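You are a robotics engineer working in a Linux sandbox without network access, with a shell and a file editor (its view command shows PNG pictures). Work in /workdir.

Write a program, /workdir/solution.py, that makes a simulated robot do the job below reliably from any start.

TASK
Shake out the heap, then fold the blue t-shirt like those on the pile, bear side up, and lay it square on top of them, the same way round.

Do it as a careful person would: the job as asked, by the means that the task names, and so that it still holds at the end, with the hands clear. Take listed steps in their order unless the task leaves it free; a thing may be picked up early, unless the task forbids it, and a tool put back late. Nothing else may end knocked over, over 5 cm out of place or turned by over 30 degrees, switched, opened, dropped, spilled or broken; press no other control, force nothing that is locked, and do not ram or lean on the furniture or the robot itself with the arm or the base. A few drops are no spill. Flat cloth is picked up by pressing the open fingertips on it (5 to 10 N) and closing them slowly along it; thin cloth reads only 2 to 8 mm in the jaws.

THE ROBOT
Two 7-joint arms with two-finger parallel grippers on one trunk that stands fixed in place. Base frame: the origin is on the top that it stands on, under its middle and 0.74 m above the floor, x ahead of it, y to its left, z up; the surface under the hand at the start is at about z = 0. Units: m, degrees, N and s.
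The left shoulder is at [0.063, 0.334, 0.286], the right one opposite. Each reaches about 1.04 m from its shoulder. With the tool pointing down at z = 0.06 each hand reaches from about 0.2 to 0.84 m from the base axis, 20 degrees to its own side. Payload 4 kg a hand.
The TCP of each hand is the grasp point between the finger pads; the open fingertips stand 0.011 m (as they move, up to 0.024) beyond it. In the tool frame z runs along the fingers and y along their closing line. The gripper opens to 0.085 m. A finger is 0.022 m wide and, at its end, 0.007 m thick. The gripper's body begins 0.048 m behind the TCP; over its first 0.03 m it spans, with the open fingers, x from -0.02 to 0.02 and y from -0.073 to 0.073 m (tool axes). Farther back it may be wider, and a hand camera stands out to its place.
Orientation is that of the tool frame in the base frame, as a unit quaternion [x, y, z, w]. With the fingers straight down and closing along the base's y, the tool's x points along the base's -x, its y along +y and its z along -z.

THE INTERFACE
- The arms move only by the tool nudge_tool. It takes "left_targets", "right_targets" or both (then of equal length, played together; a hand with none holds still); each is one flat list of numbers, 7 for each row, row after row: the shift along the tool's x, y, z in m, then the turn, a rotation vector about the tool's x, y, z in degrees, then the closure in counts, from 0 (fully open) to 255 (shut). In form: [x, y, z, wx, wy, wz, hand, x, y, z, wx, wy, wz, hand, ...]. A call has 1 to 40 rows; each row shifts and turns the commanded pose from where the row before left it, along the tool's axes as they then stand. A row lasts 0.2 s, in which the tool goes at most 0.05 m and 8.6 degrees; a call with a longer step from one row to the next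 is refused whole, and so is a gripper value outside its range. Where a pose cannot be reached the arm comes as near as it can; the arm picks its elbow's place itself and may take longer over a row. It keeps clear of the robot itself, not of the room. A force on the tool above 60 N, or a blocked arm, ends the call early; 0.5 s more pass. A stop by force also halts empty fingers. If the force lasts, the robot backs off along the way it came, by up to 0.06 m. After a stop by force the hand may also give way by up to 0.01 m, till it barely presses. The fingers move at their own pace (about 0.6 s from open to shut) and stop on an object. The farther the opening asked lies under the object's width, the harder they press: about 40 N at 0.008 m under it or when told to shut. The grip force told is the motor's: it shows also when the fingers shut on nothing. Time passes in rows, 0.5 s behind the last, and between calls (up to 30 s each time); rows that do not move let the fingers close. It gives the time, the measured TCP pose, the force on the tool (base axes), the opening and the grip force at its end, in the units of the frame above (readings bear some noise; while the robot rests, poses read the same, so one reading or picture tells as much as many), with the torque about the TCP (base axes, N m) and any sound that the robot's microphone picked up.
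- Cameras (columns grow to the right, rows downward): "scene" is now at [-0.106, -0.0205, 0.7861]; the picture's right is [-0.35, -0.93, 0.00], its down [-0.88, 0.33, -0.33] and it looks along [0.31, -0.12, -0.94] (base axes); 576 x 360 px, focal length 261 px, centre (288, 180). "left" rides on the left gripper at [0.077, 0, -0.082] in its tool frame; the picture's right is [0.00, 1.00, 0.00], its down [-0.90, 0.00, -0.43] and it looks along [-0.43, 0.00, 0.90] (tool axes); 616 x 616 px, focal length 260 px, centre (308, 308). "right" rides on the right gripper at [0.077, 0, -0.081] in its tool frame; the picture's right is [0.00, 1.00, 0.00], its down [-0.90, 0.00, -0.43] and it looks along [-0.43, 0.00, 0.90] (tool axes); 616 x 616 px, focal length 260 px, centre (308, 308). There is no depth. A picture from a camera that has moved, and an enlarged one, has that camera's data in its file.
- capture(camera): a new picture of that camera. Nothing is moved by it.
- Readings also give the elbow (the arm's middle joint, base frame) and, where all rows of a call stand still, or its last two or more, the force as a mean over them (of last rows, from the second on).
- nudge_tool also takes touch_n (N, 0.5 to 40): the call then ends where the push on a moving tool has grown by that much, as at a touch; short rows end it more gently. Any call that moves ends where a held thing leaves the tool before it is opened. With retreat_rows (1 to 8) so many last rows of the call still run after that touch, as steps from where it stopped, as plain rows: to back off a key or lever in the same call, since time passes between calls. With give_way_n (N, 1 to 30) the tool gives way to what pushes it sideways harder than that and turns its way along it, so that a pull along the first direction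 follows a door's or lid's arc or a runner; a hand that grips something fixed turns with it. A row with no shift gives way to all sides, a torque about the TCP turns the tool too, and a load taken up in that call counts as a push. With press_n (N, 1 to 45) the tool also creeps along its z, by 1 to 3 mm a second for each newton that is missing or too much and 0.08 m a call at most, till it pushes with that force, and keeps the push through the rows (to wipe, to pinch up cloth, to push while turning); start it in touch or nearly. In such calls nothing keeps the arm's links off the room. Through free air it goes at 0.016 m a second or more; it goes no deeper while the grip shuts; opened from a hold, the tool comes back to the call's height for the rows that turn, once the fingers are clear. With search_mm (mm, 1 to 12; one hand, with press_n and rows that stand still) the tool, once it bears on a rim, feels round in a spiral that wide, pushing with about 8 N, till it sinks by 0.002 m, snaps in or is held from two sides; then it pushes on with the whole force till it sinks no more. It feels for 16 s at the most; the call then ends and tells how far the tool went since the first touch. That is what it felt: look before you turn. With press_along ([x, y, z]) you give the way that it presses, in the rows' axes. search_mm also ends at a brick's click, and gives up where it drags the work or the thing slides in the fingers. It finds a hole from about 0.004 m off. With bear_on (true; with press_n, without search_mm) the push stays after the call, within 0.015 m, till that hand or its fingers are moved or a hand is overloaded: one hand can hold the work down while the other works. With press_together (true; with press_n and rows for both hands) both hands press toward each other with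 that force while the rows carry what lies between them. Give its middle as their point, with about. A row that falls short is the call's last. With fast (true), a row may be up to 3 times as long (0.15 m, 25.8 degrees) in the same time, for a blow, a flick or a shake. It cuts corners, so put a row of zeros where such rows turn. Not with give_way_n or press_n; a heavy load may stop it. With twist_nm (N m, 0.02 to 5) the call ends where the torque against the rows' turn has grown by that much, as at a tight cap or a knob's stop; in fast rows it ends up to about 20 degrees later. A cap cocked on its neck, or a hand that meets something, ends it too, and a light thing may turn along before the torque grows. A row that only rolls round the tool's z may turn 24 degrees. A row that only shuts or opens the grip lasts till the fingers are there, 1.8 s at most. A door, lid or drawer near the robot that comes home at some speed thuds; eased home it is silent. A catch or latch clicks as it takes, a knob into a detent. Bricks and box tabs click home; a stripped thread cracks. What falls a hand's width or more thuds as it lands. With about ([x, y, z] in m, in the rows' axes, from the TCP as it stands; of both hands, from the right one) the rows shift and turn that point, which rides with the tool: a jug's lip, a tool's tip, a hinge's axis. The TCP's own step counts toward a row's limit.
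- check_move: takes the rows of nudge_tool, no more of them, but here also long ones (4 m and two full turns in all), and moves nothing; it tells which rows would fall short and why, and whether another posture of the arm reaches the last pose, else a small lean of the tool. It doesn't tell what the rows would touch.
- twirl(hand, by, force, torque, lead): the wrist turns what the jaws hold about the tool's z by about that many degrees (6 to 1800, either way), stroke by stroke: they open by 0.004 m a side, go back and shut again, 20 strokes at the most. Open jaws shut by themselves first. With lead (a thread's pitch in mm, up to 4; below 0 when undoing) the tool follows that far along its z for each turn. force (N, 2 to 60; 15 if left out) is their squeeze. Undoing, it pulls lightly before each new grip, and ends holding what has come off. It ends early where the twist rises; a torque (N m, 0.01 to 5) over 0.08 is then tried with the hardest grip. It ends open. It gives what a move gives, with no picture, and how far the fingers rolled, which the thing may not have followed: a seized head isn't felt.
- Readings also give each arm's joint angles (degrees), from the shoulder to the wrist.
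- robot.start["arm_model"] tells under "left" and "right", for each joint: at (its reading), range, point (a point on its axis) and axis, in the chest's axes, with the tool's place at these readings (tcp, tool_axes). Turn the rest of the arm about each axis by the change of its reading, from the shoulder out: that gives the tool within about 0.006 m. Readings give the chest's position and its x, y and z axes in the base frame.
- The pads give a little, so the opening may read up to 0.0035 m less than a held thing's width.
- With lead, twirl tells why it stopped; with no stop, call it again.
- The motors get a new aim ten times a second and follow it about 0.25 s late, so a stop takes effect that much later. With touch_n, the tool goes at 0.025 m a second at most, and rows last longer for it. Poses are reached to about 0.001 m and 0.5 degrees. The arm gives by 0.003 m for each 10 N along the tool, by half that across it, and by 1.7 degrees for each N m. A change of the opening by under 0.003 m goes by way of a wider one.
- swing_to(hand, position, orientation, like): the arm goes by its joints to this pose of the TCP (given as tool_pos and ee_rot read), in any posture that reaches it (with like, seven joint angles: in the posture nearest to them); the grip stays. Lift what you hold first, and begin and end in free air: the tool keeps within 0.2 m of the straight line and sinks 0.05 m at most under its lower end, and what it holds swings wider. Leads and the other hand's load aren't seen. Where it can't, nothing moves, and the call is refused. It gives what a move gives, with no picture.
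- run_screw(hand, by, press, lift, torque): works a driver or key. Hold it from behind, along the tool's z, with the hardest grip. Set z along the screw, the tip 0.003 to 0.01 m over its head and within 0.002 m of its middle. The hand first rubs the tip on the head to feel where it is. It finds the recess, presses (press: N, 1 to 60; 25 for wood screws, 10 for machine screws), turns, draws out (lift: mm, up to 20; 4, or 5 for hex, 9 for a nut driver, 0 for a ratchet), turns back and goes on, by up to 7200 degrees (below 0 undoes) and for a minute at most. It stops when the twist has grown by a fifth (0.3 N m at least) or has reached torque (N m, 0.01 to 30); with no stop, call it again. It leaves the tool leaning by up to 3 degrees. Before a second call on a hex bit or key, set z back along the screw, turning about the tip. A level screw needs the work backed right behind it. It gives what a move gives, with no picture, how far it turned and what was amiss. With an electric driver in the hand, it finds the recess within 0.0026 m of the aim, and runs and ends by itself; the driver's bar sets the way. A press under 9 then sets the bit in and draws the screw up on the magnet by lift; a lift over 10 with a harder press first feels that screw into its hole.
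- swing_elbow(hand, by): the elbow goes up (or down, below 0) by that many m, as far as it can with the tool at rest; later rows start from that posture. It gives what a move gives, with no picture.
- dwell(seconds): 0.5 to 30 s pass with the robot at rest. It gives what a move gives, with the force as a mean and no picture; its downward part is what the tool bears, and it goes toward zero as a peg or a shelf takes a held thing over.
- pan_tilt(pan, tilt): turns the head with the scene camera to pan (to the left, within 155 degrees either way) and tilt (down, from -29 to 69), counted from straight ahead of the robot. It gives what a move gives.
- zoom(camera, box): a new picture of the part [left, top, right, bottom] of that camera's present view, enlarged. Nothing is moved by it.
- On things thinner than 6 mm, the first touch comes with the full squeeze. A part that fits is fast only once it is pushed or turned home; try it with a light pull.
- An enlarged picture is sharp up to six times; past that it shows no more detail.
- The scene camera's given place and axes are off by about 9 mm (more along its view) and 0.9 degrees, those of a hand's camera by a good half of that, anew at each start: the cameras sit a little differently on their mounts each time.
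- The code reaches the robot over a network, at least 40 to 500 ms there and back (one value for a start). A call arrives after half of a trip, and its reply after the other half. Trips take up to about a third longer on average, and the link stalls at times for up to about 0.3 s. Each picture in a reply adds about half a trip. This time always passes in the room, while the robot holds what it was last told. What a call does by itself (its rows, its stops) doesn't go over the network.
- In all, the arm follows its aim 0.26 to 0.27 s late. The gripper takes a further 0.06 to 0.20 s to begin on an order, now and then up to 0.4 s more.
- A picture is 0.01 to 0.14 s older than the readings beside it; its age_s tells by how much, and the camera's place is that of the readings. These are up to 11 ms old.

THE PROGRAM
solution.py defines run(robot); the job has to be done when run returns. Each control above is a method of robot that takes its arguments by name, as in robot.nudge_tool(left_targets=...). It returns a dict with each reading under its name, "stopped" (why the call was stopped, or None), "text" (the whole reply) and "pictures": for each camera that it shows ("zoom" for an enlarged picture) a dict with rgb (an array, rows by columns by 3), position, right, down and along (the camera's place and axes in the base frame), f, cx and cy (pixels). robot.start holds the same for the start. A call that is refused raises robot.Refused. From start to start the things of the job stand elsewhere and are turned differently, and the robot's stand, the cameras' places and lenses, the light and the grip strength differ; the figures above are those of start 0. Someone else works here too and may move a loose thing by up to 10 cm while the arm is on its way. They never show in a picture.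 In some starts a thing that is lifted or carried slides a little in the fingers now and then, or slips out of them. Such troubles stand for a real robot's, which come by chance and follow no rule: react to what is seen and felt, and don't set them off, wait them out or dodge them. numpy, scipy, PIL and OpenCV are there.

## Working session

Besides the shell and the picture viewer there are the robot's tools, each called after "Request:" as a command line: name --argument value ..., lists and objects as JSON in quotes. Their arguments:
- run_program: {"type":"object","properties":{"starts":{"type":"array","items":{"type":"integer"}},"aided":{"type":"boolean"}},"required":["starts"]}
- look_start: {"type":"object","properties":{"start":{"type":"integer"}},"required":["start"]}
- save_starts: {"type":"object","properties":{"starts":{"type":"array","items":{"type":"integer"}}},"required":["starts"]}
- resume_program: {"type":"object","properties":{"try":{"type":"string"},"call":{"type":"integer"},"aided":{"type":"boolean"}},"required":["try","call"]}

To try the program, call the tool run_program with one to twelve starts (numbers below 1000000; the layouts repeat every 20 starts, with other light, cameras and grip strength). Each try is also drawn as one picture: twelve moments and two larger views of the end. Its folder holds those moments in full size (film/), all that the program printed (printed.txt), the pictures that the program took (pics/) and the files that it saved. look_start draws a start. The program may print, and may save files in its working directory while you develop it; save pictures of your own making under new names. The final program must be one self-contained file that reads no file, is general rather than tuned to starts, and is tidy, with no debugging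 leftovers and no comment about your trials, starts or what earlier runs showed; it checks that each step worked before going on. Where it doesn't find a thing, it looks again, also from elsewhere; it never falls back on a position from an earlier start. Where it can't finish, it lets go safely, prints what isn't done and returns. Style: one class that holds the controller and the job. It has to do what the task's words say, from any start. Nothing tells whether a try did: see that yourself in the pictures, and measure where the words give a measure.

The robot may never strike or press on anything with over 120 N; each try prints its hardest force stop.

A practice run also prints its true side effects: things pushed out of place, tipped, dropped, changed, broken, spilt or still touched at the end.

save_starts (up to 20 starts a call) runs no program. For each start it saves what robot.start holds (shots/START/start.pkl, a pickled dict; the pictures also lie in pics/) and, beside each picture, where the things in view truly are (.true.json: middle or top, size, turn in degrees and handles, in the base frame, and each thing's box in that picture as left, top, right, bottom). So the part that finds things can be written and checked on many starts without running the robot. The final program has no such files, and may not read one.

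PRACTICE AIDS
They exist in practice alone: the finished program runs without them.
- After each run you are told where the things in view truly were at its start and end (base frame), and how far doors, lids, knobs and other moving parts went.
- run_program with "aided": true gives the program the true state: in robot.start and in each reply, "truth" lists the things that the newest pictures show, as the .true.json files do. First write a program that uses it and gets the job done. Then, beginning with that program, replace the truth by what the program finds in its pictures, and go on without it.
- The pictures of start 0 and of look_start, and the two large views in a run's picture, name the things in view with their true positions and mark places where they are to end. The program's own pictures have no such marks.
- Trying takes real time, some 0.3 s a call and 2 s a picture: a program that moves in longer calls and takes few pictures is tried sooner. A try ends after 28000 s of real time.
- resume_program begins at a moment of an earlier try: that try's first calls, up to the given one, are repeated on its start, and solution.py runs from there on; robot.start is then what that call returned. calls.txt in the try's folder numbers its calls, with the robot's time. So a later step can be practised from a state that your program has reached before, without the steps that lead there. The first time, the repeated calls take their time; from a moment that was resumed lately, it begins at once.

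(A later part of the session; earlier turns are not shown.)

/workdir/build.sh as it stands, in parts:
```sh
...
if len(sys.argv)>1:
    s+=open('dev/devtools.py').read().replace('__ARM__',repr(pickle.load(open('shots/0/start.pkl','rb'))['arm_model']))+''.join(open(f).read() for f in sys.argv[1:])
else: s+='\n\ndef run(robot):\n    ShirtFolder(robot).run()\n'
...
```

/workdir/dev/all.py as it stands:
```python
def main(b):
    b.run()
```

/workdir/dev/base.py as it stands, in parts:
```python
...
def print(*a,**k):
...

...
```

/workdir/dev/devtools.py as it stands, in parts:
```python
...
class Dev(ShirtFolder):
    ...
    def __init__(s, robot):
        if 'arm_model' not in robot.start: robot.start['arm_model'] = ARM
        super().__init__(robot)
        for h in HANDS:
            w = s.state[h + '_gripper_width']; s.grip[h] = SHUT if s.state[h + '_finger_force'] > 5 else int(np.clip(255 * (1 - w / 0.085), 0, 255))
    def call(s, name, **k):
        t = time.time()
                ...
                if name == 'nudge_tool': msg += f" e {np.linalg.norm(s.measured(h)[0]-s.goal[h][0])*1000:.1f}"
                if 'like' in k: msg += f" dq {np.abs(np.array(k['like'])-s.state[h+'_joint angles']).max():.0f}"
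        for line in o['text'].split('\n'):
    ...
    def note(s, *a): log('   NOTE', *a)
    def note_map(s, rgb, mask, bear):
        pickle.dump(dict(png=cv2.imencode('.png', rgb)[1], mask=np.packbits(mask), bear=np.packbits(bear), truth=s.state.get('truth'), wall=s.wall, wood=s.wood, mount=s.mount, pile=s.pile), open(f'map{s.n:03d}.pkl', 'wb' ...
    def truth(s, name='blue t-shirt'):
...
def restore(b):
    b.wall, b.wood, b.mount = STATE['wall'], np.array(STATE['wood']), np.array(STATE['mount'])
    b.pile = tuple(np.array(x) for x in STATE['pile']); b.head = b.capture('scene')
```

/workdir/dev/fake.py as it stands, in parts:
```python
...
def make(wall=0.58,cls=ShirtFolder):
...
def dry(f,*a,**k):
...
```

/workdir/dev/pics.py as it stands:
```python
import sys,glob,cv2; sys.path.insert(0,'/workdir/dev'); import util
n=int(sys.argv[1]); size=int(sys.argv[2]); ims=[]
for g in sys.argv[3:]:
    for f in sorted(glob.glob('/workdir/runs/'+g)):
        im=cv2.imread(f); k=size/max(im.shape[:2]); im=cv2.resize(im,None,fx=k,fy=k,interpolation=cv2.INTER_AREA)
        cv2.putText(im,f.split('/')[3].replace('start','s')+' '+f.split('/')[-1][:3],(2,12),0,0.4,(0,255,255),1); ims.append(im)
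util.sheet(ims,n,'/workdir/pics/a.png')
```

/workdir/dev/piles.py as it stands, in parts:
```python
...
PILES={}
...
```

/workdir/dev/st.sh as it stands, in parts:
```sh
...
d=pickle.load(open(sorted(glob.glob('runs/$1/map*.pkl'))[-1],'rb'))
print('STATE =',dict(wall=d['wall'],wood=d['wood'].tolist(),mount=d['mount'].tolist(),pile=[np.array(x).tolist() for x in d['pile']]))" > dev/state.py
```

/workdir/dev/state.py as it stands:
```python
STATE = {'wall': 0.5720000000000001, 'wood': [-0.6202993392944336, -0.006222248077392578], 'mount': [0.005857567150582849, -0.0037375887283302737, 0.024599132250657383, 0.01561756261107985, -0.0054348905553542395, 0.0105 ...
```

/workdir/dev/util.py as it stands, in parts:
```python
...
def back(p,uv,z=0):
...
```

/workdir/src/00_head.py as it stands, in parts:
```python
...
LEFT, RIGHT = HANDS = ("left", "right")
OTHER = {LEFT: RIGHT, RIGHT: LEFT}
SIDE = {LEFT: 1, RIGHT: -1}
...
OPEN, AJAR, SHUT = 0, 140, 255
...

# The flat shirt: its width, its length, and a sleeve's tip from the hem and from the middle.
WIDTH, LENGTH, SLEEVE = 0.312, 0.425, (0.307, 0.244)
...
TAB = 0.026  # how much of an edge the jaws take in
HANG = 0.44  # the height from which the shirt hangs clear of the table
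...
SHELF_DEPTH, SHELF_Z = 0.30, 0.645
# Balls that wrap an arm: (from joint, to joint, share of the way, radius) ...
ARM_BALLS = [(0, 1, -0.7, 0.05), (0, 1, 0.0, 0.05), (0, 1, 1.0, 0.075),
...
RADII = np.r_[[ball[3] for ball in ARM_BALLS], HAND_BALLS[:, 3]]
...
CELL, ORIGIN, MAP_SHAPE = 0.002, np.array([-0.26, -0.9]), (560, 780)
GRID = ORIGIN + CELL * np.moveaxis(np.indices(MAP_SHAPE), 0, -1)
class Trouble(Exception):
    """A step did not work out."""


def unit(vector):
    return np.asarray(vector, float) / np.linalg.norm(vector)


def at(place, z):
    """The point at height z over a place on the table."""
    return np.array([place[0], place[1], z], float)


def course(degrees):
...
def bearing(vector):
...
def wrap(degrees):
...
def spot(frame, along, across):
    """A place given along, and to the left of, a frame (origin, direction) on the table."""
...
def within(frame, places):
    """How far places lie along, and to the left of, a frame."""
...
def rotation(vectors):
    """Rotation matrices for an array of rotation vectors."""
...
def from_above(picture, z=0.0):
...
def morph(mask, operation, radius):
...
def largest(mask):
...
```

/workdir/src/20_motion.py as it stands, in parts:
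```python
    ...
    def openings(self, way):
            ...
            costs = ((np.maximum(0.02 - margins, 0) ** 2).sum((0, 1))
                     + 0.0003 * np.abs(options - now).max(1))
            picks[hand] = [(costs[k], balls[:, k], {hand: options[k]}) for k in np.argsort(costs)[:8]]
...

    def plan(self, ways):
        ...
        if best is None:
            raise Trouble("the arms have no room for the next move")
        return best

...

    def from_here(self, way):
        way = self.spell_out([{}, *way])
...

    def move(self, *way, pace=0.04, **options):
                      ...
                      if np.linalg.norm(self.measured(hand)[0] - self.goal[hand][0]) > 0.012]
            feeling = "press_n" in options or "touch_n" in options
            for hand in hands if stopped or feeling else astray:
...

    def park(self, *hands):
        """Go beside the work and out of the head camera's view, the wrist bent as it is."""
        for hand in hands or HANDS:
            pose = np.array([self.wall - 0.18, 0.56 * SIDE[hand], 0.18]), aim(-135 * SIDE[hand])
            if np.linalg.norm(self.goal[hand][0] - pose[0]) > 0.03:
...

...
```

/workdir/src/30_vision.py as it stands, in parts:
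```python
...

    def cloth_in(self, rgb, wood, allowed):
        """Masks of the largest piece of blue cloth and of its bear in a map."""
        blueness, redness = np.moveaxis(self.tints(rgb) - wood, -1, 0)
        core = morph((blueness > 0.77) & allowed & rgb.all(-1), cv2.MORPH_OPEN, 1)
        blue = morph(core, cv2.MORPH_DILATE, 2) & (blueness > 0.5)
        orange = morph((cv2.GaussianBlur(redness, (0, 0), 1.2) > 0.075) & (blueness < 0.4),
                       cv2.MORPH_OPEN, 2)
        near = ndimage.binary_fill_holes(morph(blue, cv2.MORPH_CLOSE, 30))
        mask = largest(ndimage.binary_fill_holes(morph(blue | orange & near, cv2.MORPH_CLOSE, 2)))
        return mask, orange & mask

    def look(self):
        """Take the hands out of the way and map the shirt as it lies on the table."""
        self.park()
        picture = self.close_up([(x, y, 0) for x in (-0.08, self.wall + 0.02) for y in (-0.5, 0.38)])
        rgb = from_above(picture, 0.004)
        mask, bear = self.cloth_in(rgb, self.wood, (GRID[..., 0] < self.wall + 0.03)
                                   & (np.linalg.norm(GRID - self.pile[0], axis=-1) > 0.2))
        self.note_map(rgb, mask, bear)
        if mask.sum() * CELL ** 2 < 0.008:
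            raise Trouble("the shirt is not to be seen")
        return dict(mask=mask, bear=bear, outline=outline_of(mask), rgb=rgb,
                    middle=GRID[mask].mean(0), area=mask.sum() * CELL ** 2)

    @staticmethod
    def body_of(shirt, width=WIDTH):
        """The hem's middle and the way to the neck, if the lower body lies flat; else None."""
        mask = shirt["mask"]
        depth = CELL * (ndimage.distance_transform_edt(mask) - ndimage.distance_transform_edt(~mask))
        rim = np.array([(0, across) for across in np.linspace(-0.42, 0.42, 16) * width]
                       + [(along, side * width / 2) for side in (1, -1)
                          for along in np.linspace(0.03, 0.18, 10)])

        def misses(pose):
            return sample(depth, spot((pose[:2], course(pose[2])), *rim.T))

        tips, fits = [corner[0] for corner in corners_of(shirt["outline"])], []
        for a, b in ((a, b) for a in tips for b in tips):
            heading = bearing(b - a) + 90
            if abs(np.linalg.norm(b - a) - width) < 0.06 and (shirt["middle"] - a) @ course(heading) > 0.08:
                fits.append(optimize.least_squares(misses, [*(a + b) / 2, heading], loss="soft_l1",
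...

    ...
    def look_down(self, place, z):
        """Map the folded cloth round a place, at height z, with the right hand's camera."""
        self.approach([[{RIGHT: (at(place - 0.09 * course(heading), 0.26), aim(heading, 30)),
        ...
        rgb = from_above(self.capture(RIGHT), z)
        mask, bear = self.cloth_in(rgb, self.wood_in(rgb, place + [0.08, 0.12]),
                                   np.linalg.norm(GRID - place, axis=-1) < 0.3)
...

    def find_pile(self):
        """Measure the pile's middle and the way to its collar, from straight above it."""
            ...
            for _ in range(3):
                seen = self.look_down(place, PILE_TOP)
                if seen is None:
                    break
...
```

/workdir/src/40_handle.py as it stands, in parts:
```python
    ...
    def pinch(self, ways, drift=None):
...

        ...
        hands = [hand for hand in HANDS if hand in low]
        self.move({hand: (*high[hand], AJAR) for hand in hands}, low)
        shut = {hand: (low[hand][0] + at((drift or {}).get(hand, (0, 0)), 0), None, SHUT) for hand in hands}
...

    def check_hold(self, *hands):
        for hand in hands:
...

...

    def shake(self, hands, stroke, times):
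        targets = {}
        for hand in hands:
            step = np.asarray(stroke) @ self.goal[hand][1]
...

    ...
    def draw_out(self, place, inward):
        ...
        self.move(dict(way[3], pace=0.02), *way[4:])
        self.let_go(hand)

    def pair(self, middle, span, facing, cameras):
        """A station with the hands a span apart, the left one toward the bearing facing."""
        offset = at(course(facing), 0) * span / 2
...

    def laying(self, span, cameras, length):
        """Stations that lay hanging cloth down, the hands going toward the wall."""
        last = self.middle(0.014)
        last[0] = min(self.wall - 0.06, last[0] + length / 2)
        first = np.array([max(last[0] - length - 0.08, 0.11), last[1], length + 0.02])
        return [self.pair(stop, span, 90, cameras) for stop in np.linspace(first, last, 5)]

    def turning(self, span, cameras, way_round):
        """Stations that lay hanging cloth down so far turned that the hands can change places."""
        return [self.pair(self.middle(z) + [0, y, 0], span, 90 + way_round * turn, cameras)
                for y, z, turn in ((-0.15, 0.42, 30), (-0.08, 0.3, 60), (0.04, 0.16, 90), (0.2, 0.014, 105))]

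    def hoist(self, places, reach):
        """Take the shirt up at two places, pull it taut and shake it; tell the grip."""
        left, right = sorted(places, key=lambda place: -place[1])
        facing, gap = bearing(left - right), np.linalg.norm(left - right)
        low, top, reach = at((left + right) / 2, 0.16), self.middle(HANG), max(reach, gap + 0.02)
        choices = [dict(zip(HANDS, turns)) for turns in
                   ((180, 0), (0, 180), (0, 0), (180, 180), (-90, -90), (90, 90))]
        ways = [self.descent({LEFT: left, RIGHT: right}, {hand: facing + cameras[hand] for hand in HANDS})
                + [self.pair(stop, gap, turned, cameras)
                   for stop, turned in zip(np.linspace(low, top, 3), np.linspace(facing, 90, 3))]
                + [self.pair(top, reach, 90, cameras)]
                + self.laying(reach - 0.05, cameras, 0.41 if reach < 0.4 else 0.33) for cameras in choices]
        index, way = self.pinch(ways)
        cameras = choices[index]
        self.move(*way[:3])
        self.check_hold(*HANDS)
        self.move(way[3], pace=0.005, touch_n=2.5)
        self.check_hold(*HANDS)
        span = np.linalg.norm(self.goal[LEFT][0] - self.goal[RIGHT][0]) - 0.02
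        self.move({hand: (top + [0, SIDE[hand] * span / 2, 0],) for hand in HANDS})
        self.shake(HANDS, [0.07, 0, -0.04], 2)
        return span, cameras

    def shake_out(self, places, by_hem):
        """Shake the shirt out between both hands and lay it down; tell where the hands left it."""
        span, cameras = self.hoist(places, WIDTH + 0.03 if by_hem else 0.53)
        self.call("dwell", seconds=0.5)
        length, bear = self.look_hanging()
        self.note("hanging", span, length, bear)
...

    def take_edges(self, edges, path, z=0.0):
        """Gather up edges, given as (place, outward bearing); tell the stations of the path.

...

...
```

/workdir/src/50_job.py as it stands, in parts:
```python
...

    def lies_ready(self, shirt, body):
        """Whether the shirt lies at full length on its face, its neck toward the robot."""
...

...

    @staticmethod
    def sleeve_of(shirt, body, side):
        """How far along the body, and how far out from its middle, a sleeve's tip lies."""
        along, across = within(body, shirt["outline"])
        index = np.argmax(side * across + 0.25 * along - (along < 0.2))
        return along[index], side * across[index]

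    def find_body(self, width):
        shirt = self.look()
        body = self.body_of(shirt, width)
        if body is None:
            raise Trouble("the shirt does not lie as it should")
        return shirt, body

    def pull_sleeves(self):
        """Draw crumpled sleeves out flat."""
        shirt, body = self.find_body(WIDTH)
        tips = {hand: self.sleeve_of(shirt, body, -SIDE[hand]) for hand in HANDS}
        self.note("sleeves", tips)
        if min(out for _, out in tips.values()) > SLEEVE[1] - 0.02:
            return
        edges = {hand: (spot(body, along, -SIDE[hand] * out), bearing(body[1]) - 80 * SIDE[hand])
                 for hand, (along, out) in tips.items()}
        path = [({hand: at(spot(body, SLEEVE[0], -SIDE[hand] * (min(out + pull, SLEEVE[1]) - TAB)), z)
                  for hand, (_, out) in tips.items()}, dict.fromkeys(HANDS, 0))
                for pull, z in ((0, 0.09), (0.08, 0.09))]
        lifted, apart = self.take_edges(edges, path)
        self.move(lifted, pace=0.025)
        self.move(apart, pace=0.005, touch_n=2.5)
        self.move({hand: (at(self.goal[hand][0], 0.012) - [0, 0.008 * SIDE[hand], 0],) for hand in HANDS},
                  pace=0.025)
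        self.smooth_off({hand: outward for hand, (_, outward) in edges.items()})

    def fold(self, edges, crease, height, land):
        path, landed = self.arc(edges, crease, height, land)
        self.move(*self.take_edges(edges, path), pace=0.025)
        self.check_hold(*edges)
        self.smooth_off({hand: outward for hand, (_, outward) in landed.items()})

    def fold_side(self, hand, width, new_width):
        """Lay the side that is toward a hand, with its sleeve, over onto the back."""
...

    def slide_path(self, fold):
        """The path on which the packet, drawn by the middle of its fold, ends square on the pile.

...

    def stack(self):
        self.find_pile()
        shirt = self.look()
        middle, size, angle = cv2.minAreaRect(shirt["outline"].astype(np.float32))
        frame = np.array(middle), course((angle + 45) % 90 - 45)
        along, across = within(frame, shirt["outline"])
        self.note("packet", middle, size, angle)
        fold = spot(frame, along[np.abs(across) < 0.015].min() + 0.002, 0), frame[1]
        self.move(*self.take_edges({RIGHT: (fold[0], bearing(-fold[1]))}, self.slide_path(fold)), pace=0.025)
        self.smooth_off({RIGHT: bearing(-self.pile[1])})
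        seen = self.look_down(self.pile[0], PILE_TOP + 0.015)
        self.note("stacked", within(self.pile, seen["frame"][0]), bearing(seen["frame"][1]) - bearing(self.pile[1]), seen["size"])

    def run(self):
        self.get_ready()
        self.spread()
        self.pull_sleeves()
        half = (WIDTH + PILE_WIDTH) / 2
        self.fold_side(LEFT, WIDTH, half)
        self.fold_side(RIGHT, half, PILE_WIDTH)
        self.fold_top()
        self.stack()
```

View /workdir/pics/a.png

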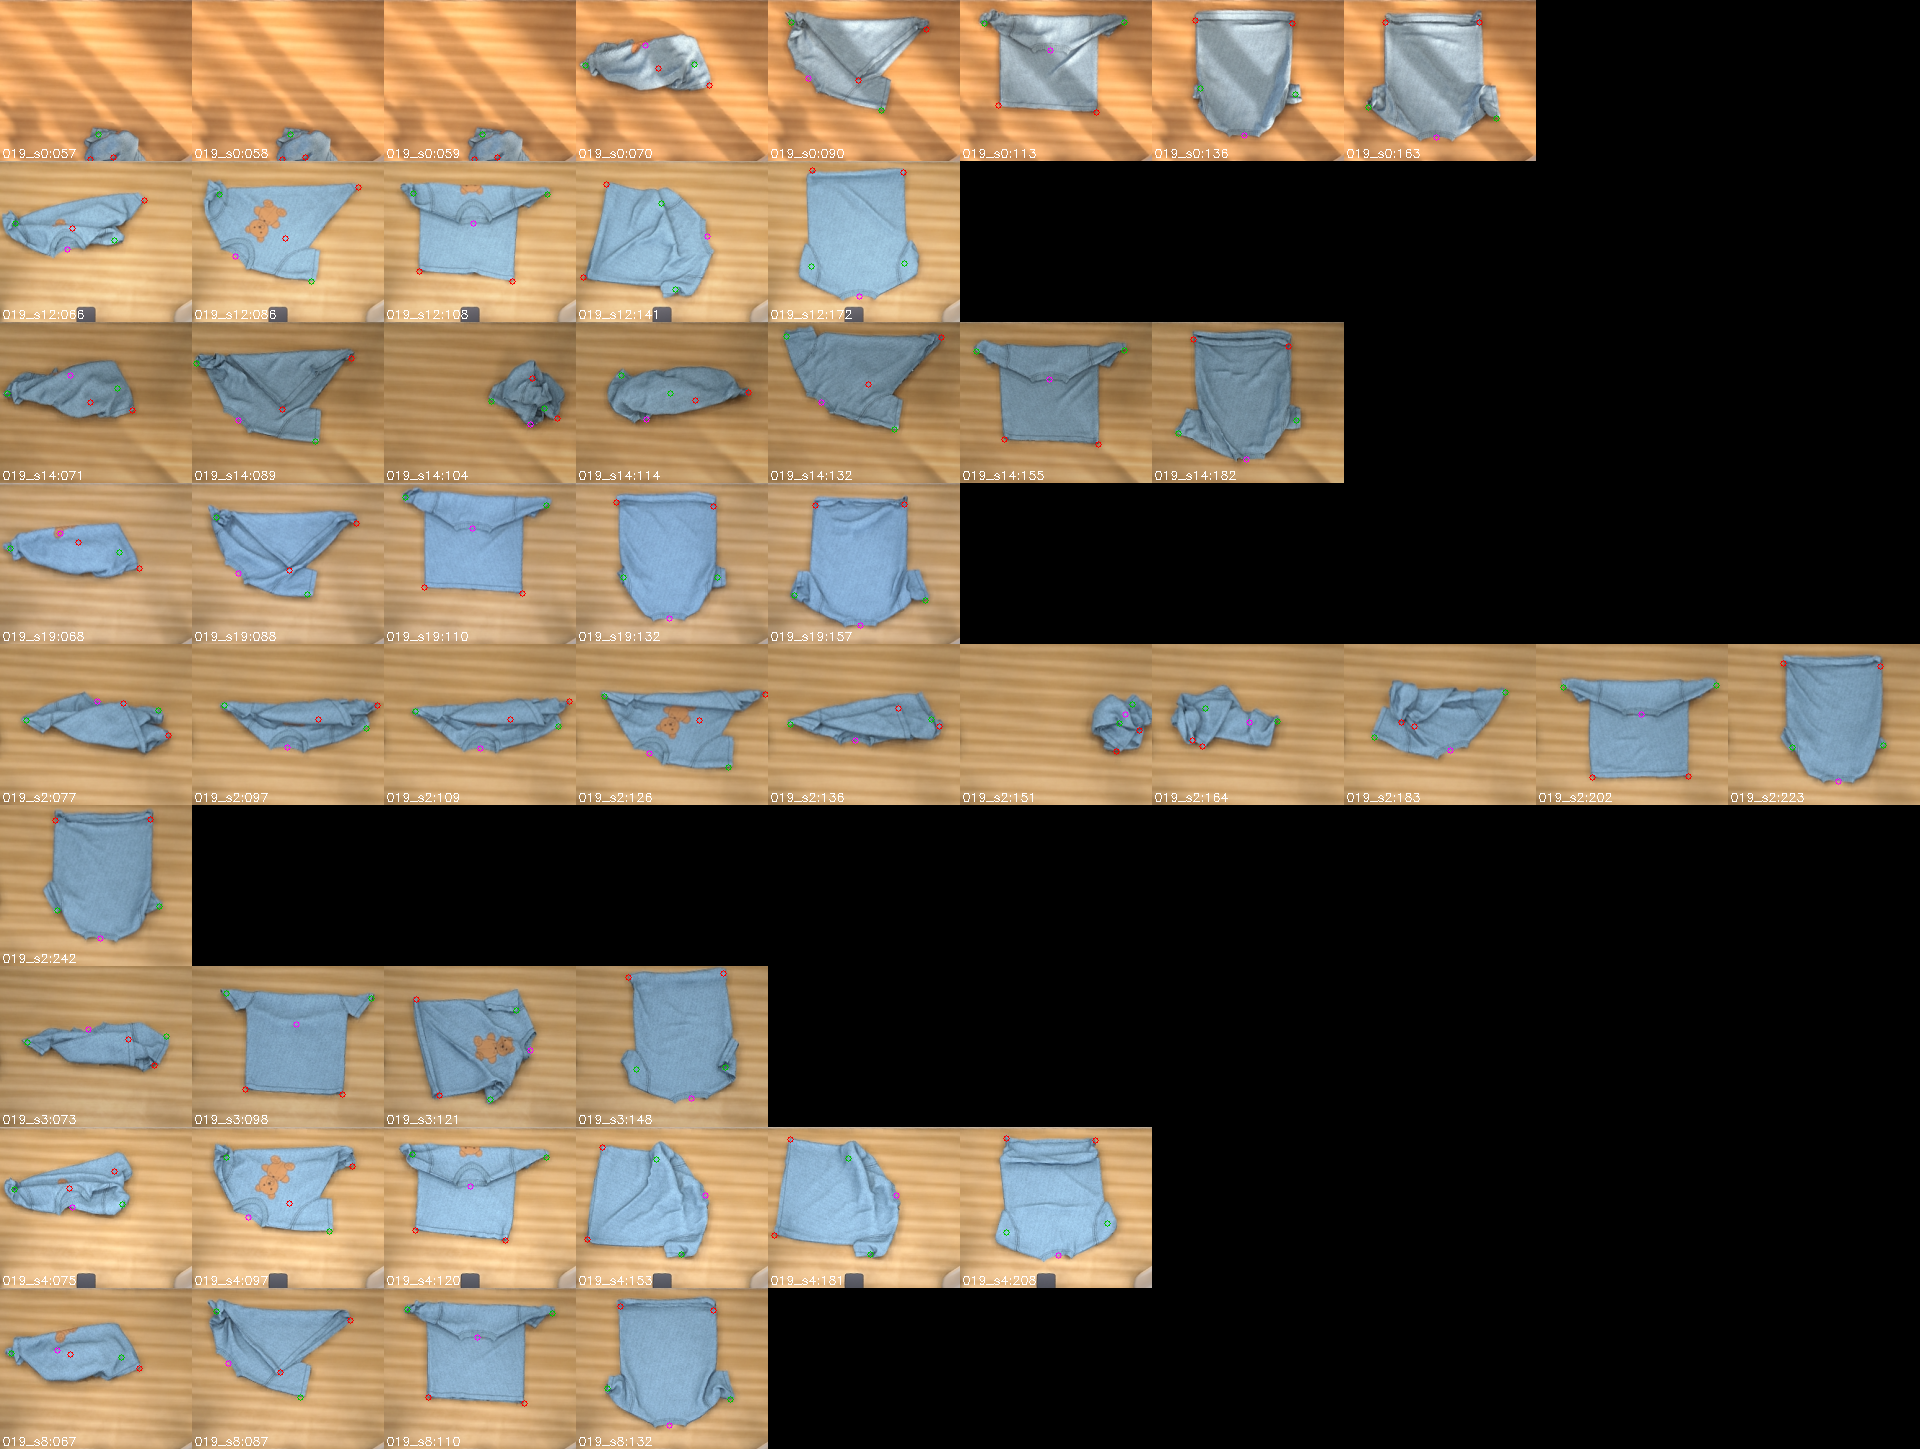

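```bash
cd /workdir; cp -r src /tmp/src_019; python3 - <<'P'
def sub(f,a,b,n=1):
    s=open('src/'+f).read(); assert s.count(a)>=1,(f,a); assert n==0 or s.count(a)==n,(f,a,s.count(a)); open('src/'+f,'w').write(s.replace(a,b))
def between(f,a,b,new):
    s=open('src/'+f).read(); i=s.index(a); j=s.index(b,i) if b else len(s); open('src/'+f,'w').write(s[:i]+new+s[j:])
open('dev/ed.py','w').write('''def sub(f,a,b,n=1):
    f='/workdir/src/'+f; s=open(f).read(); assert s.count(a)>=1,(f,a); assert n==0 or s.count(a)==n,(f,a,s.count(a)); open(f,'w').write(s.replace(a,b))
def between(f,a,b,new):
    f='/workdir/src/'+f; s=open(f).read(); i=s.index(a); j=s.index(b,i) if b else len(s); open(f,'w').write(s[:i]+new+s[j:])
H,M,V,A,J='00_head.py','20_motion.py','30_vision.py','40_handle.py','50_job.py'
''')
H,M,V,A,J='00_head.py','20_motion.py','30_vision.py','40_handle.py','50_job.py'
between(H,'# The flat shirt: its width','TAB =','''WIDTH, LENGTH = 0.312, 0.425  # of the flat shirt's body
PILE_WIDTH, PILE_LENGTH, PILE_TOP = 0.189, 0.229, 0.051
FLAP = (WIDTH - PILE_WIDTH) / 2  # how much of each side is folded in
''')
sub(H,'''    """A step did not work out."""
''','''    """A step did not work out."""


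class NoRoom(Trouble):
    """A step was not begun, because the arms have no room for it."""
''')
sub(M,'''        return np.array([
            self.shelf_gaps(balls).min(-1) - 0.015,
            (self.wall - balls[..., 0] - RADII).min(-1) - 0.012,''','''        fittings = np.interp(balls[..., 1], *FITTINGS) * np.interp(balls[..., 2], (0.1, 0.2), (0, 1))
        return np.array([
            self.shelf_gaps(balls).min(-1) - 0.015,
            (self.wall - fittings - balls[..., 0] - RADII).min(-1) - 0.012,''')
sub(H,'''# Balls that wrap an arm''','''# How far the light switch and the door's frame and handle stand out of the wall, along y.
FITTINGS = (0.05, 0.15, 0.38, 0.5), (0.0, 0.012, 0.012, 0.08)
# Balls that wrap an arm''')
sub(M,'self.wall - 0.18, 0.56','self.wall - 0.22, 0.56')
sub(M,'raise Trouble("the arms have no room for the next move")','raise NoRoom("the arms have no room for the next move")')
sub(M,'''                     + 0.0003 * np.abs(options - now).max(1))''','''                     + 0.0003 * np.abs(options - now).max(1) + 0.002 * (options[:, 5] * now[5] < 0))''')
sub(M,'''    def from_here(self, way):''','''    @staticmethod
    def first_with_room(steps):
        """Do the first of the steps, each a method with its arguments, that the arms have room for."""
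        for method, *arguments in steps:
            with contextlib.suppress(NoRoom):
                return method(*arguments)
        raise NoRoom("the arms have no room for the next move")

    def from_here(self, way):''')
between(M,'            feeling = "press_n"','    def park(','''            for hand in hands if stopped or options else astray:
                self.goal[hand] = self.measured(hand)
            if stopped or (astray and not options):
                raise Trouble(stopped or f"the {astray[0]} hand fell short")

''')
sub(V,'outline=outline_of(mask), rgb=rgb,','outline=outline_of(mask),')
sub(V,'''    def body_of(shirt, width=WIDTH):
        """The hem's middle and the way to the neck, if the lower body lies flat; else None."""''','''    def body_of(shirt, width=WIDTH, leeway=180):
        """The hem's middle and the way to the neck, if the lower body lies flat; else None.

        The neck is to point toward the robot within the leeway.
        """''')
sub(V,'''            if abs(np.linalg.norm(b - a) - width) < 0.06 and (shirt["middle"] - a) @ course(heading) > 0.08:''','''            if (abs(np.linalg.norm(b - a) - width) < 0.06 and abs(wrap(heading - 180)) <= leeway
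                    and (shirt["middle"] - a) @ course(heading) > 0.08):''')
between(A,'        self.move({hand: (*high[hand], AJAR) for hand in hands}, low)','    def check_hold','''        drift = {hand: at((drift or {}).get(hand, (0, 0)), 0) for hand in hands}
        for force, deeper in ((6, 0.0), (9, 0.6)):
            places = {hand: low[hand][0] + deeper * drift[hand] for hand in hands}
            self.move({hand: (*high[hand], AJAR) for hand in hands},
                      dict({hand: (places[hand], low[hand][1]) for hand in hands}, stiff=low["stiff"]))
            shut = {hand: (places[hand] + drift[hand], None, SHUT) for hand in hands}
            self.move({"rows": 2}, dict(shut, rows=5, stiff=(30, 30, 30)), {}, press_n=force)
            hands = [hand for hand in hands if not self.holds(hand)]
            if not hands:
                return index, further
        raise Trouble(f"the {hands[0]} hand caught no cloth")

''')
between(A,'    def laying(','    def take_edges','''    def laying(self, span, cameras, length):
        """Stations that lay hanging cloth down, the hands going toward the wall."""
        last = self.middle(0.035)
        last[0] = min(self.wall - 0.06, last[0] + length / 2)
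        first = np.array([max(last[0] - length - 0.08, 0.11), last[1], length + 0.02])
        return [self.pair(stop, span, 90, cameras) for stop in np.linspace(first, last, 5)]

    def turning(self, span, cameras, way_round):
        """Stations that lay hanging cloth down so far turned that the hands can change places."""
        return [self.pair(self.middle(z) + [0, y, 0], span, 90 + way_round * turn, cameras)
                for y, z, turn in ((-0.15, 0.42, 30), (-0.08, 0.3, 60), (0.04, 0.16, 90), (0.2, 0.035, 105))]

    def shake_out(self, places, by_hem):
        """Shake the shirt out between both hands and lay it down; tell where the hands left it."""
        left, right = sorted(places, key=lambda place: -place[1])
        facing, gap = bearing(left - right), np.linalg.norm(left - right)
        span = gap + (-0.004 if by_hem else 0.015)
        lift = np.linspace([*(left + right) / 2, 0.16, gap - 0.01, facing], [*self.middle(HANG), span, 90], 3)
        choices = [dict(zip(HANDS, turns)) for turns in
                   ((180, 0), (0, 180), (0, 0), (180, 180), (-90, -90), (90, 90))]
        index, way = self.pinch([
            self.descent({LEFT: left, RIGHT: right}, {hand: facing + cameras[hand] for hand in HANDS})
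            + [self.pair(stop[:3], *stop[3:], cameras) for stop in lift]
            + self.laying(span, cameras, LENGTH if by_hem else 0.33) for cameras in choices])
        cameras = choices[index]
        self.move(*way[:3])
        self.shake(HANDS, [0.07, 0, -0.04], 2)
        self.call("dwell", seconds=0.5)
        length, bear = self.look_hanging()
        self.note("hanging", span, length, bear)
        way = self.laying(span, cameras, LENGTH if by_hem else min(length, 0.4))
        if by_hem and bear > 0.001:
            way = max((self.turning(span, cameras, way_round) for way_round in (1, -1)),
                      key=lambda option: self.from_here(option)[0])
        self.move(*way, pace=0.035)
        left_at = [self.goal[hand][0][:2] for hand in HANDS]
        self.let_go(*HANDS)
        return left_at

''')
sub(A,'''    def shake(self, hands, stroke, times):
        targets = {}''','''    def shake(self, hands, stroke, times):
        self.check_hold(*hands)
        targets = {}''')
sub(A,'''        self.let_go(hand)

    def pair''','''        self.let_go(hand)
        return []

    def pair''')
between(J,'    def lies_ready','    def slide_path','''    @staticmethod
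    def lies_on_its_face(shirt, body):
        """Whether the shirt lies at full length with its bear down and its neck toward the robot."""
        return (shirt["bear"].sum() * CELL ** 2 < 0.0005 and abs(wrap(bearing(body[1]) - 180)) < 15
                and within(body, shirt["outline"])[0].max() > LENGTH - 0.04)

    def grips_on(self, shirt, left_at):
        """Places to lift a crumpled shirt by, the best first: pairs of them, and single ones.

        Far-apart corners open it most, but not the two that the hands have just left.
        """
        tips = [(tip + TAB * inward, bearing(inward), min(sharpness, 90))
                for tip, inward, sharpness in corners_of(shirt["outline"])]
        pairs = [(a, b) for a, b in itertools.combinations(tips, 2) if np.linalg.norm(a[0] - b[0]) > 0.27
                 and not all(any(np.linalg.norm(tip[0] - place) < 0.12 for place in left_at) for tip in (a, b))]
        pairs.sort(key=lambda pair: -np.linalg.norm(pair[0][0] - pair[1][0]) - 0.001 * (pair[0][2] + pair[1][2]))
        tips.append((shirt["middle"], self.random.uniform(0, 180), 0))
        tips.sort(key=lambda tip: (0.3 * abs(tip[0][0] - 0.4) - np.linalg.norm(tip[0] - shirt["middle"])
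                                   - 0.0005 * tip[2] + self.random.uniform(0, 0.02)))
        return [(a[0], b[0]) for a, b in pairs], [tip[:2] for tip in tips]

    def spread(self):
        """Shake the shirt out till it lies flat and ready for folding."""
        left_at, by_corners, by_hem = [], 0, 0
        for _ in range(20):
            shirt = self.look()
            body = self.body_of(shirt)
            if body and self.lies_on_its_face(shirt, body) and shirt["area"] > 0.128 - 0.004 * by_hem:
                return
            pairs, singles = self.grips_on(shirt, left_at)
            steps = [(self.shake_out, pair, False) for pair in pairs[:2] if by_corners < 3]
            if body and by_hem < 5:
                steps.insert(0, (self.shake_out, spot(body, 0.014, np.array([1, -1]) * (WIDTH / 2 - 0.016)), True))
            try:
                left_at = self.first_with_room(steps + [(self.draw_out, *single) for single in singles])
                by_corners, by_hem = (by_corners + (not body), by_hem + bool(body)) if left_at else (0, 0)
            except Trouble as trouble:
                self.note("trouble", trouble)
                left_at = []
                self.recover()
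        raise Trouble("the shirt could not be shaken out flat")

    @staticmethod
    def sleeve_of(shirt, body, side):
        """How far along the body, and how far out from its middle, a sleeve's tip lies."""
        along, across = within(body, shirt["outline"])
        index = np.argmax(side * across + 0.25 * along - (along < 0.2))
        return along[index], side * across[index]

    def fold(self, edges, crease, height, land):
        path, landed = self.arc(edges, crease, height, land)
        self.move(*self.take_edges(edges, path), pace=0.025)
        self.check_hold(*edges)
        self.smooth_off({hand: outward for hand, (_, outward) in landed.items()})

    def fold_side(self, shirt, body, hand, width):
        """Lay the side that is toward a hand, with its sleeve, over onto the back."""
        side = -SIDE[hand]
        outward = bearing(body[1]) + 90 * side
        along, out = self.sleeve_of(shirt, body, side)
        crease = spot(body, 0, side * (width / 2 - FLAP - 0.004)), body[1]
        self.first_with_room(
            (self.fold, {hand: (spot(body, 0.018, side * width / 2), outward + slant),
                         OTHER[hand]: (spot(body, along, side * out), outward + slant)}, crease, 0.3, 0.018)
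            for slant in (0, 15, -15))

    def fold_top(self, shirt, body):
        """Lay the top over onto the hem, which brings the bear up."""
        along, across = within(body, shirt["outline"])
        neck = bearing(body[1])

        def shoulders(out, slant):
            return {hand: (spot(body, along[np.abs(across + out * side) < 0.004].max(), -out * side),
                           neck - slant * side) for hand, side in SIDE.items()}

        crease = spot(body, along.max() - PILE_LENGTH + 0.002, 0), course(neck + 90)
        self.first_with_room((self.fold, shoulders(out, slant), crease, 0.26, 0.024)
                             for out, slant in ((0.078, 55), (0.082, 70), (0.078, 40)))

    def sides_folded(self, shirt):
        """How many sides of the shirt lie folded in, and the frame of its body."""
        for count in range(3):
            width = WIDTH - count * FLAP
            body = self.body_of(shirt, width, 25)
            if body and self.lies_on_its_face(shirt, body):
                across = within(body, shirt["outline"])[1]
                self.note("sides", count, across.min() + width / 2, across.max() - width / 2)
                if all((-SIDE[hand] * across).max() < width / 2 + 0.035 for hand in HANDS[:count]):
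                    return count, body
        raise Trouble("the shirt did not fold as it should")

    def fold_up(self):
        """Fold both sides in and then the top down, looking at the result of each fold."""
        self.note("sleeves")
        for _ in range(8):
            shirt = self.look()
            packet = self.packet_of(shirt)
            self.note("packet", packet and packet["size"], shirt["bear"].sum() * CELL ** 2)
            if packet and np.abs(packet["size"] - [PILE_LENGTH, PILE_WIDTH]).max() < 0.05:
                return packet
            count, body = self.sides_folded(shirt)
            try:
                if count < 2:
                    self.fold_side(shirt, body, HANDS[count], WIDTH - count * FLAP)
                else:
                    self.fold_top(shirt, body)
            except Trouble as trouble:
                self.note("trouble", trouble)
                self.recover()
        raise Trouble("the shirt could not be folded")

''')
between(J,'    def stack(',None,'''    def stack(self):
        self.find_pile()
        packet = self.fold_up()
        frame = packet["middle"], packet["frame"][1]
        along, across = within(frame, packet["outline"])
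        fold = spot(frame, along[np.abs(across) < 0.015].min() + 0.002, 0), frame[1]
        self.move(*self.take_edges({RIGHT: (fold[0], bearing(-fold[1]))}, self.slide_path(fold), tilt=self.tilt), pace=0.025)
        self.smooth_off({RIGHT: bearing(-self.pile[1])})
        seen = self.packet_of(self.look_down(self.pile[0], PILE_TOP + 0.015))
        if seen:
            self.note("stacked", within(self.pile, seen["frame"][0]), bearing(seen["frame"][1]) - bearing(self.pile[1]), seen["size"])

    def run(self):
        self.get_ready()
        for _ in range(3):
            try:
                self.spread()
                self.fold_up()
                break
            except Trouble as trouble:
                self.note("again", trouble)
                self.recover()
        self.stack()
        self.park()
''')
between(V,'    def cloth_in(','    @staticmethod\n    def body_of','''    def cloth_in(self, rgb, wood, allowed):
        """Masks of the largest piece of blue cloth and of its bear in a map."""
        blueness, redness = np.moveaxis(self.tints(rgb) - wood, -1, 0)
        core = morph((blueness > 0.77) & allowed & rgb.all(-1), cv2.MORPH_OPEN, 1)
        blue = morph(core, cv2.MORPH_DILATE, 2) & (blueness > 0.5)
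        orange = morph((cv2.GaussianBlur(redness, (0, 0), 1.2) > 0.075) & (blueness < 0.4),
                       cv2.MORPH_OPEN, 2)
        near = ndimage.binary_fill_holes(morph(blue, cv2.MORPH_CLOSE, 30))
        mask = largest(ndimage.binary_fill_holes(morph(blue | orange & near, cv2.MORPH_CLOSE, 2)))
        return mask, orange & mask

    def shirt_in(self, rgb, wood, allowed):
        """The shape of the blue cloth in a map of the table."""
        mask, bear = self.cloth_in(rgb, wood, allowed)
        self.note_map(rgb, mask, bear)
        if mask.sum() * CELL ** 2 < 0.008:
            raise Trouble("the shirt is not to be seen")
        return dict(mask=mask, bear=bear, outline=outline_of(mask),
                    middle=GRID[mask].mean(0), area=mask.sum() * CELL ** 2)

    def look(self):
        """Take the hands out of the way and map the shirt as it lies on the table."""
        self.park()
        picture = self.close_up([(x, y, 0) for x in (-0.08, self.wall + 0.02) for y in (-0.5, 0.38)])
        return self.shirt_in(from_above(picture, 0.004), self.wood, (GRID[..., 0] < self.wall + 0.03)
                             & (np.linalg.norm(GRID - self.pile[0], axis=-1) > 0.2))

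    @staticmethod
    def packet_of(shirt):
        """A folded shirt with its size and its frame (middle, way to the collar); None without a bear."""
        solid = morph(shirt["mask"], cv2.MORPH_OPEN, 8)
        if solid.sum() * CELL ** 2 < 0.02 or shirt["bear"].sum() * CELL ** 2 < 0.002:
            return None
        middle, size, angle = cv2.minAreaRect(outline_of(solid).astype(np.float32))
        quarters = round(wrap(bearing(middle - GRID[shirt["bear"]].mean(0)) - angle) / 90)
        return dict(shirt, frame=(np.array(middle), course(angle + 90 * quarters)), size=np.roll(size, quarters))

''')
between(V,'        mask, bear = self.cloth_in(rgb, self.wood_in(rgb, place + [0.08, 0.12]),','    def find_pile','''        return self.shirt_in(rgb, self.wood_in(rgb, place + [0.08, 0.12]),
                             np.linalg.norm(GRID - place, axis=-1) < 0.3)

''')
sub(V,'''                seen = self.look_down(place, PILE_TOP)
                if seen is None:''','''                seen = None
                with contextlib.suppress(Trouble):
                    seen = self.packet_of(self.look_down(place, PILE_TOP))
                if seen is None:''')
sub(V,'Map the folded cloth round a place','Map the cloth round a place')
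between(A,'    def take_edges','    @staticmethod\n    def arc','''    def take_edges(self, edges, path, z=0.0, tilt=0.0):
        """Gather up edges, given as (place, outward bearing); tell the stations of the path.

        The path lists (fingertip places, turns of the jaws since the pinch) for the hands.
        A tilt sets the outer finger lower than the inner one, for a thick edge.
        """
        ways = []
        for sides in itertools.product((90, -90), repeat=len(edges)):
            headings = {hand: edges[hand][1] + side for hand, side in zip(edges, sides)}
            starts = {hand: place - (TAB - 0.017) * course(outward) for hand, (place, outward) in edges.items()}
            way = self.descent(starts, headings, z)
            for station, hand in itertools.product(way, edges):
                hinge = at(course(edges[hand][1] + 90), 0)
                station[hand] = station[hand][0], rotation(np.radians(tilt) * hinge) @ station[hand][1]
            ways.append(way + [self.station(places, {hand: headings[hand] + turns[hand] for hand in edges})
                               for places, turns in path])
        return self.pinch(ways, {hand: -0.017 * course(edges[hand][1]) for hand in edges})[1]

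''')
s=open('dev/devtools.py').read()
s=s.replace('''if 'like' in k: msg += f" dq {np.abs(np.array(k['like'])-s.state[h+'_joint angles']).max():.0f}"''','''if 'like' in k: msg += f" dq {np.abs(np.array(k['like'])-s.state[h+'_joint angles']).max():.0f} like {np.round(k['like']).astype(int).tolist()}"''')
s=s.replace("pile=s.pile), open","pile=s.pile, lane=s.lane), open").replace("b.head = b.capture('scene')","b.lane = STATE['lane']; b.head = b.capture('scene')")
s=s.replace("        super().__init__(robot)\n","        super().__init__(robot)\n        s.variant = int(robot.start['pictures']['scene']['rgb'].sum()) if 'scene' in robot.start.get('pictures', {}) else 0\n        s.tilt = 15 * (s.variant % 2); s.note('tilt', s.tilt)\n")
open('dev/devtools.py','w').write(s)
s=open('dev/st.sh').read().replace("dict(wall=d['wall'],","dict(wall=d['wall'],lane=float(d.get('lane',-0.03)),"); open('dev/st.sh','w').write(s)
P
./build.sh dev/all.py
cat > dev/t.py <<'P'
import sys; sys.path.insert(0,'/workdir/dev')
from fake import *
from piles import PILES
H=np.array([(0,.156),(.24,.156),(.222,.19),(.307,.244),(.379,.131),(.416,.06),(.426,.055),(.413,0)]); T=np.vstack([H,H[::-1][1:]*[1,-1]])
class All(Dry):
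    def first_with_room(s,steps):
        for m,*a in steps: print('    ',dry(m,*a))
for wall,lane in ((0.572,-0.01),(0.572,-0.07),(0.622,-0.01),(0.722,-0.07)):
    b=make(wall,All); b.lane=lane; b.note=lambda *a:0; print('wall',wall,lane); A=np.array
    body=(A([min(wall-0.06,b.middle(0)[0]+0.21)+0.02,lane]),course(180))
    print('D',dry(b.shake_out,spot(body,0.014,A([.14,-.14])),True))
    def state(lo,hi):
        P=T.copy(); P[:,1]=P[:,1].clip(lo,hi); return dict(outline=resample(spot(body,*P.T),0.004)),(spot(body,0,(max(lo,-.156)+min(hi,.156))/2),body[1])
    print('side1'); b.fold_side(*state(-.21,.21),LEFT,WIDTH)
    print('side2'); b.fold_side(*state(-.0945,.21),RIGHT,0.25)
    print('top'); b.fold_top(*state(-.0945,.0945))
for k in (1,2,3,5,7,14,17):
    wall,c,n=PILES[k]; b=make(wall,Dry); b.pile=(c,course(n)); fold=(np.array([min(wall-0.25,0.45),-0.02]),course(0))
    path=b.slide_path(fold); print(k,dry(b.take_edges,{RIGHT:(fold[0],180)},path,tilt=15))
P
python3 dev/t.py
```

```text
wall 0.572 -0.01
D 0.018 #5 2.0s l:wall@5/39=0.018 [2,2,5,3,3,3,4,4,4,4] r:strain@8/39=0.029 [0,0,0,0,0,0,0,0,0,0] arms 0.153
side1
     NONE 3.5s
     NONE 7.9s
     NONE 3.4s
side2
     0.020 #3 0.7s l:wall@12/17=0.026 [0,0,1,2,2,1,1] r:wall@0/17=0.020 [6,6,4,3,3,2,2] arms 0.023
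     0.022 #3 0.7s l:wall@10/17=0.027 [0,0,1,2,0,0,0] r:wall@3/17=0.022 [6,6,1,2,0,0,0] arms 0.033
     0.021 #3 0.8s l:joint@15/18=0.032 [3,2,2,3,1,0,0] r:wall@3/18=0.026 [6,6,5,3,2,2,2] arms 0.021
top
     0.020 #3 0.9s l:joint@2/22=0.023 [3,4,2,2,1,1,1] r:low@3/22=0.020 [2,2,1,1,1,1,2] arms 0.084
     0.025 #3 1.0s l:shelf@8/26=0.025 [0,0,3,2,0,2,0] r:joint@24/26=0.026 [2,0,0,1,1,3,5] arms 0.060
     0.014 #1 2.1s l:joint@3/20=0.019 [20,18,12,7,5,4,2] r:joint@3/20=0.014 [19,11,6,5,8,14,13] arms 0.069
wall 0.572 -0.07
D 0.024 #5 1.9s l:shelf@38/40=0.024 [0,0,6,2,1,1,2,3,4,7] r:wall@39/40=0.029 [0,0,0,0,0,0,0,0,0,0] arms 0.153
side1
     0.007 #1 5.2s l:strain@4/14=0.011 [12,11,19,13,10,8,7] r:joint@13/14=0.021 [17,8,3,5,5,3,3] arms 0.007
     0.019 #3 1.1s l:joint@8/18=0.019 [16,12,14,16,12,8,9] r:joint@8/18=0.020 [16,17,20,2,3,3,3] arms 0.019
     0.006 #1 3.8s l:shelf@2/15=0.015 [10,11,11,11,14,13,12] r:joint@14/15=0.020 [18,4,3,4,4,4,4] arms 0.006
side2
     0.019 #3 1.1s l:wall@11/17=0.028 [12,5,2,1,0,0,0] r:wall@3/17=0.026 [9,8,4,4,3,1,1] arms 0.019
     0.018 #3 0.9s l:wall@10/17=0.033 [13,3,7,3,2,1,1] r:wall@3/17=0.022 [7,6,4,3,2,1,1] arms 0.018
     0.016 #3 0.9s l:wall@12/18=0.030 [5,3,2,2,2,1,1] r:wall@3/18=0.023 [6,5,5,4,3,2,2] arms 0.016
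top
     0.022 #3 1.0s l:shelf@7/22=0.028 [0,0,3,2,2,1,1] r:joint@3/22=0.022 [8,5,7,4,7,5,11] arms 0.080
     0.018 #3 0.8s l:wall@20/25=0.031 [0,0,0,0,0,0,0] r:joint@23/25=0.018 [0,0,0,0,0,0,0] arms 0.055
     0.012 #3 1.3s l:joint@4/22=0.012 [16,4,10,5,3,3,2] r:joint@4/22=0.013 [29,11,13,11,11,10,12] arms 0.075
wall 0.622 -0.01
D 0.025 #5 1.8s l:wall@7/39=0.025 [2,1,3,1,1,0,0,1,1,3] r:wall@38/39=0.029 [0,0,0,0,0,0,0,0,0,0] arms 0.153
side1
     0.023 #0 0.8s l:wall@2/17=0.023 [12,10,6,6,6,3,3] r:joint@14/17=0.038 [4,4,2,1,0,0,0] arms 0.024
     0.022 #0 0.8s l:wall@2/18=0.022 [9,8,7,6,5,4,4] r:joint@15/18=0.039 [6,4,5,2,1,0,0] arms 0.026
     0.018 #0 0.7s l:wall@2/17=0.018 [8,8,3,4,2,2,1] r:joint@14/17=0.037 [0,0,0,0,0,0,0] arms 0.028
side2
     0.021 #3 0.9s l:joint@14/17=0.045 [0,0,0,0,0,0,0] r:wall@3/17=0.021 [6,6,2,2,2,0,0] arms 0.029
     0.022 #3 0.9s l:joint@14/17=0.039 [0,0,0,0,0,0,0] r:wall@3/17=0.022 [6,6,1,2,0,0,0] arms 0.044
     0.023 #3 1.1s l:joint@15/18=0.046 [4,3,7,3,1,1,0] r:wall@3/18=0.024 [6,5,5,4,3,2,2] arms 0.023
top
     0.020 #1 0.8s l:wall@1/21=0.020 [0,0,0,0,0,0,0] r:wall@20/21=0.022 [0,0,0,0,0,0,0] arms 0.077
     0.025 #1 1.0s l:shelf@24/26=0.025 [0,0,0,0,3,2,3] r:wall@22/26=0.028 [0,0,0,0,0,1,0] arms 0.050
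     0.025 #1 0.9s l:wall@15/19=0.026 [4,5,3,1,1,2,2] r:joint@2/19=0.025 [4,6,3,1,1,1,1] arms 0.097
wall 0.722 -0.07
D 0.019 #0 2.3s l:wall@3/41=0.019 [11,10,7,4,2,1,0,0,0,1] r:wall@3/41=0.019 [10,0,4,2,1,0,0,0,0,0] arms 0.084
side1
     0.019 #0 0.6s l:wall@0/17=0.019 [0,0,0,0,0,0,0] r:joint@14/17=0.048 [0,0,0,0,0,0,0] arms 0.078
     0.025 #0 0.9s l:wall@2/18=0.025 [3,3,1,1,1,0,0] r:joint@15/18=0.049 [0,0,0,0,0,0,0] arms 0.068
     0.018 #0 0.7s l:wall@9/18=0.018 [0,0,0,0,0,0,0] r:joint@15/18=0.038 [0,0,0,0,0,0,0] arms 0.083
side2
     0.021 #2 0.7s l:strain@8/17=0.021 [0,0,0,0,0,0,0] r:wall@0/17=0.022 [0,0,0,0,0,0,0] arms 0.032
     0.021 #2 0.8s l:post@3/18=0.021 [0,0,0,0,0,0,0] r:wall@9/18=0.023 [0,0,0,0,0,0,0] arms 0.026
     0.021 #2 0.7s l:strain@9/18=0.028 [0,0,0,0,0,0,0] r:wall@0/18=0.021 [0,0,0,0,0,0,0] arms 0.044
top
     0.022 #1 0.8s l:strain@21/22=0.022 [0,0,0,0,0,0,0] r:strain@21/22=0.029 [0,0,0,0,0,0,0] arms 0.081
     0.026 #1 0.8s l:shelf@26/27=0.026 [0,0,0,0,0,0,0] r:wall@26/27=0.036 [0,0,0,0,0,0,0] arms 0.059
     0.030 #1 0.7s l:wall@17/18=0.031 [0,0,0,0,0,0,0] r:wall@17/18=0.030 [0,0,0,0,0,0,0] arms 0.093
1 0.031 #1 0.3s r:joint@45/46=0.031 [0,0,0,0,0,0,0,0,0,0,0,0,0,0,0,0,0,0,0,0]
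2 0.019 #1 0.6s r:shelf@0/44=0.019 [0,0,0,0,0,0,0,0,0,0,0,0,0,0,0,0,0,0,0,0]
3 0.027 #0 0.4s r:joint@49/50=0.027 [0,0,0,0,0,0,0,0,0,0,0,0,0,0,0,0,0,0,0,0]
5 0.026 #1 0.3s r:joint@41/42=0.026 [0,0,0,0,0,0,0,0,0,0,0,0,0,0,0,0,0,0,0,0]
7 0.021 #1 0.5s r:joint@42/43=0.021 [0,0,1,0,0,0,0,0,0,0,0,0,0,0,1,2,4,3,2,4]
14 0.034 #1 0.3s r:joint@44/46=0.034 [0,0,0,0,0,0,0,0,0,0,0,0,0,0,0,0,0,0,0,0]
17 0.033 #1 0.3s r:joint@44/45=0.033 [0,0,0,0,0,0,0,0,0,0,0,0,0,0,0,0,0,0,0,0]
```

```bash
cd /workdir; python3 dev/pics.py 3 560 '019_start4/film/01*' '019_start12/film/01*' '019_start1/film/01*' '019_start7/film/01*' '011_start5/film/03*' '011_start13/film/03*' '009_start17/film/03*' '019_start19/film/01*' '019_start3/film/01*'
```

```text
(no output)
```

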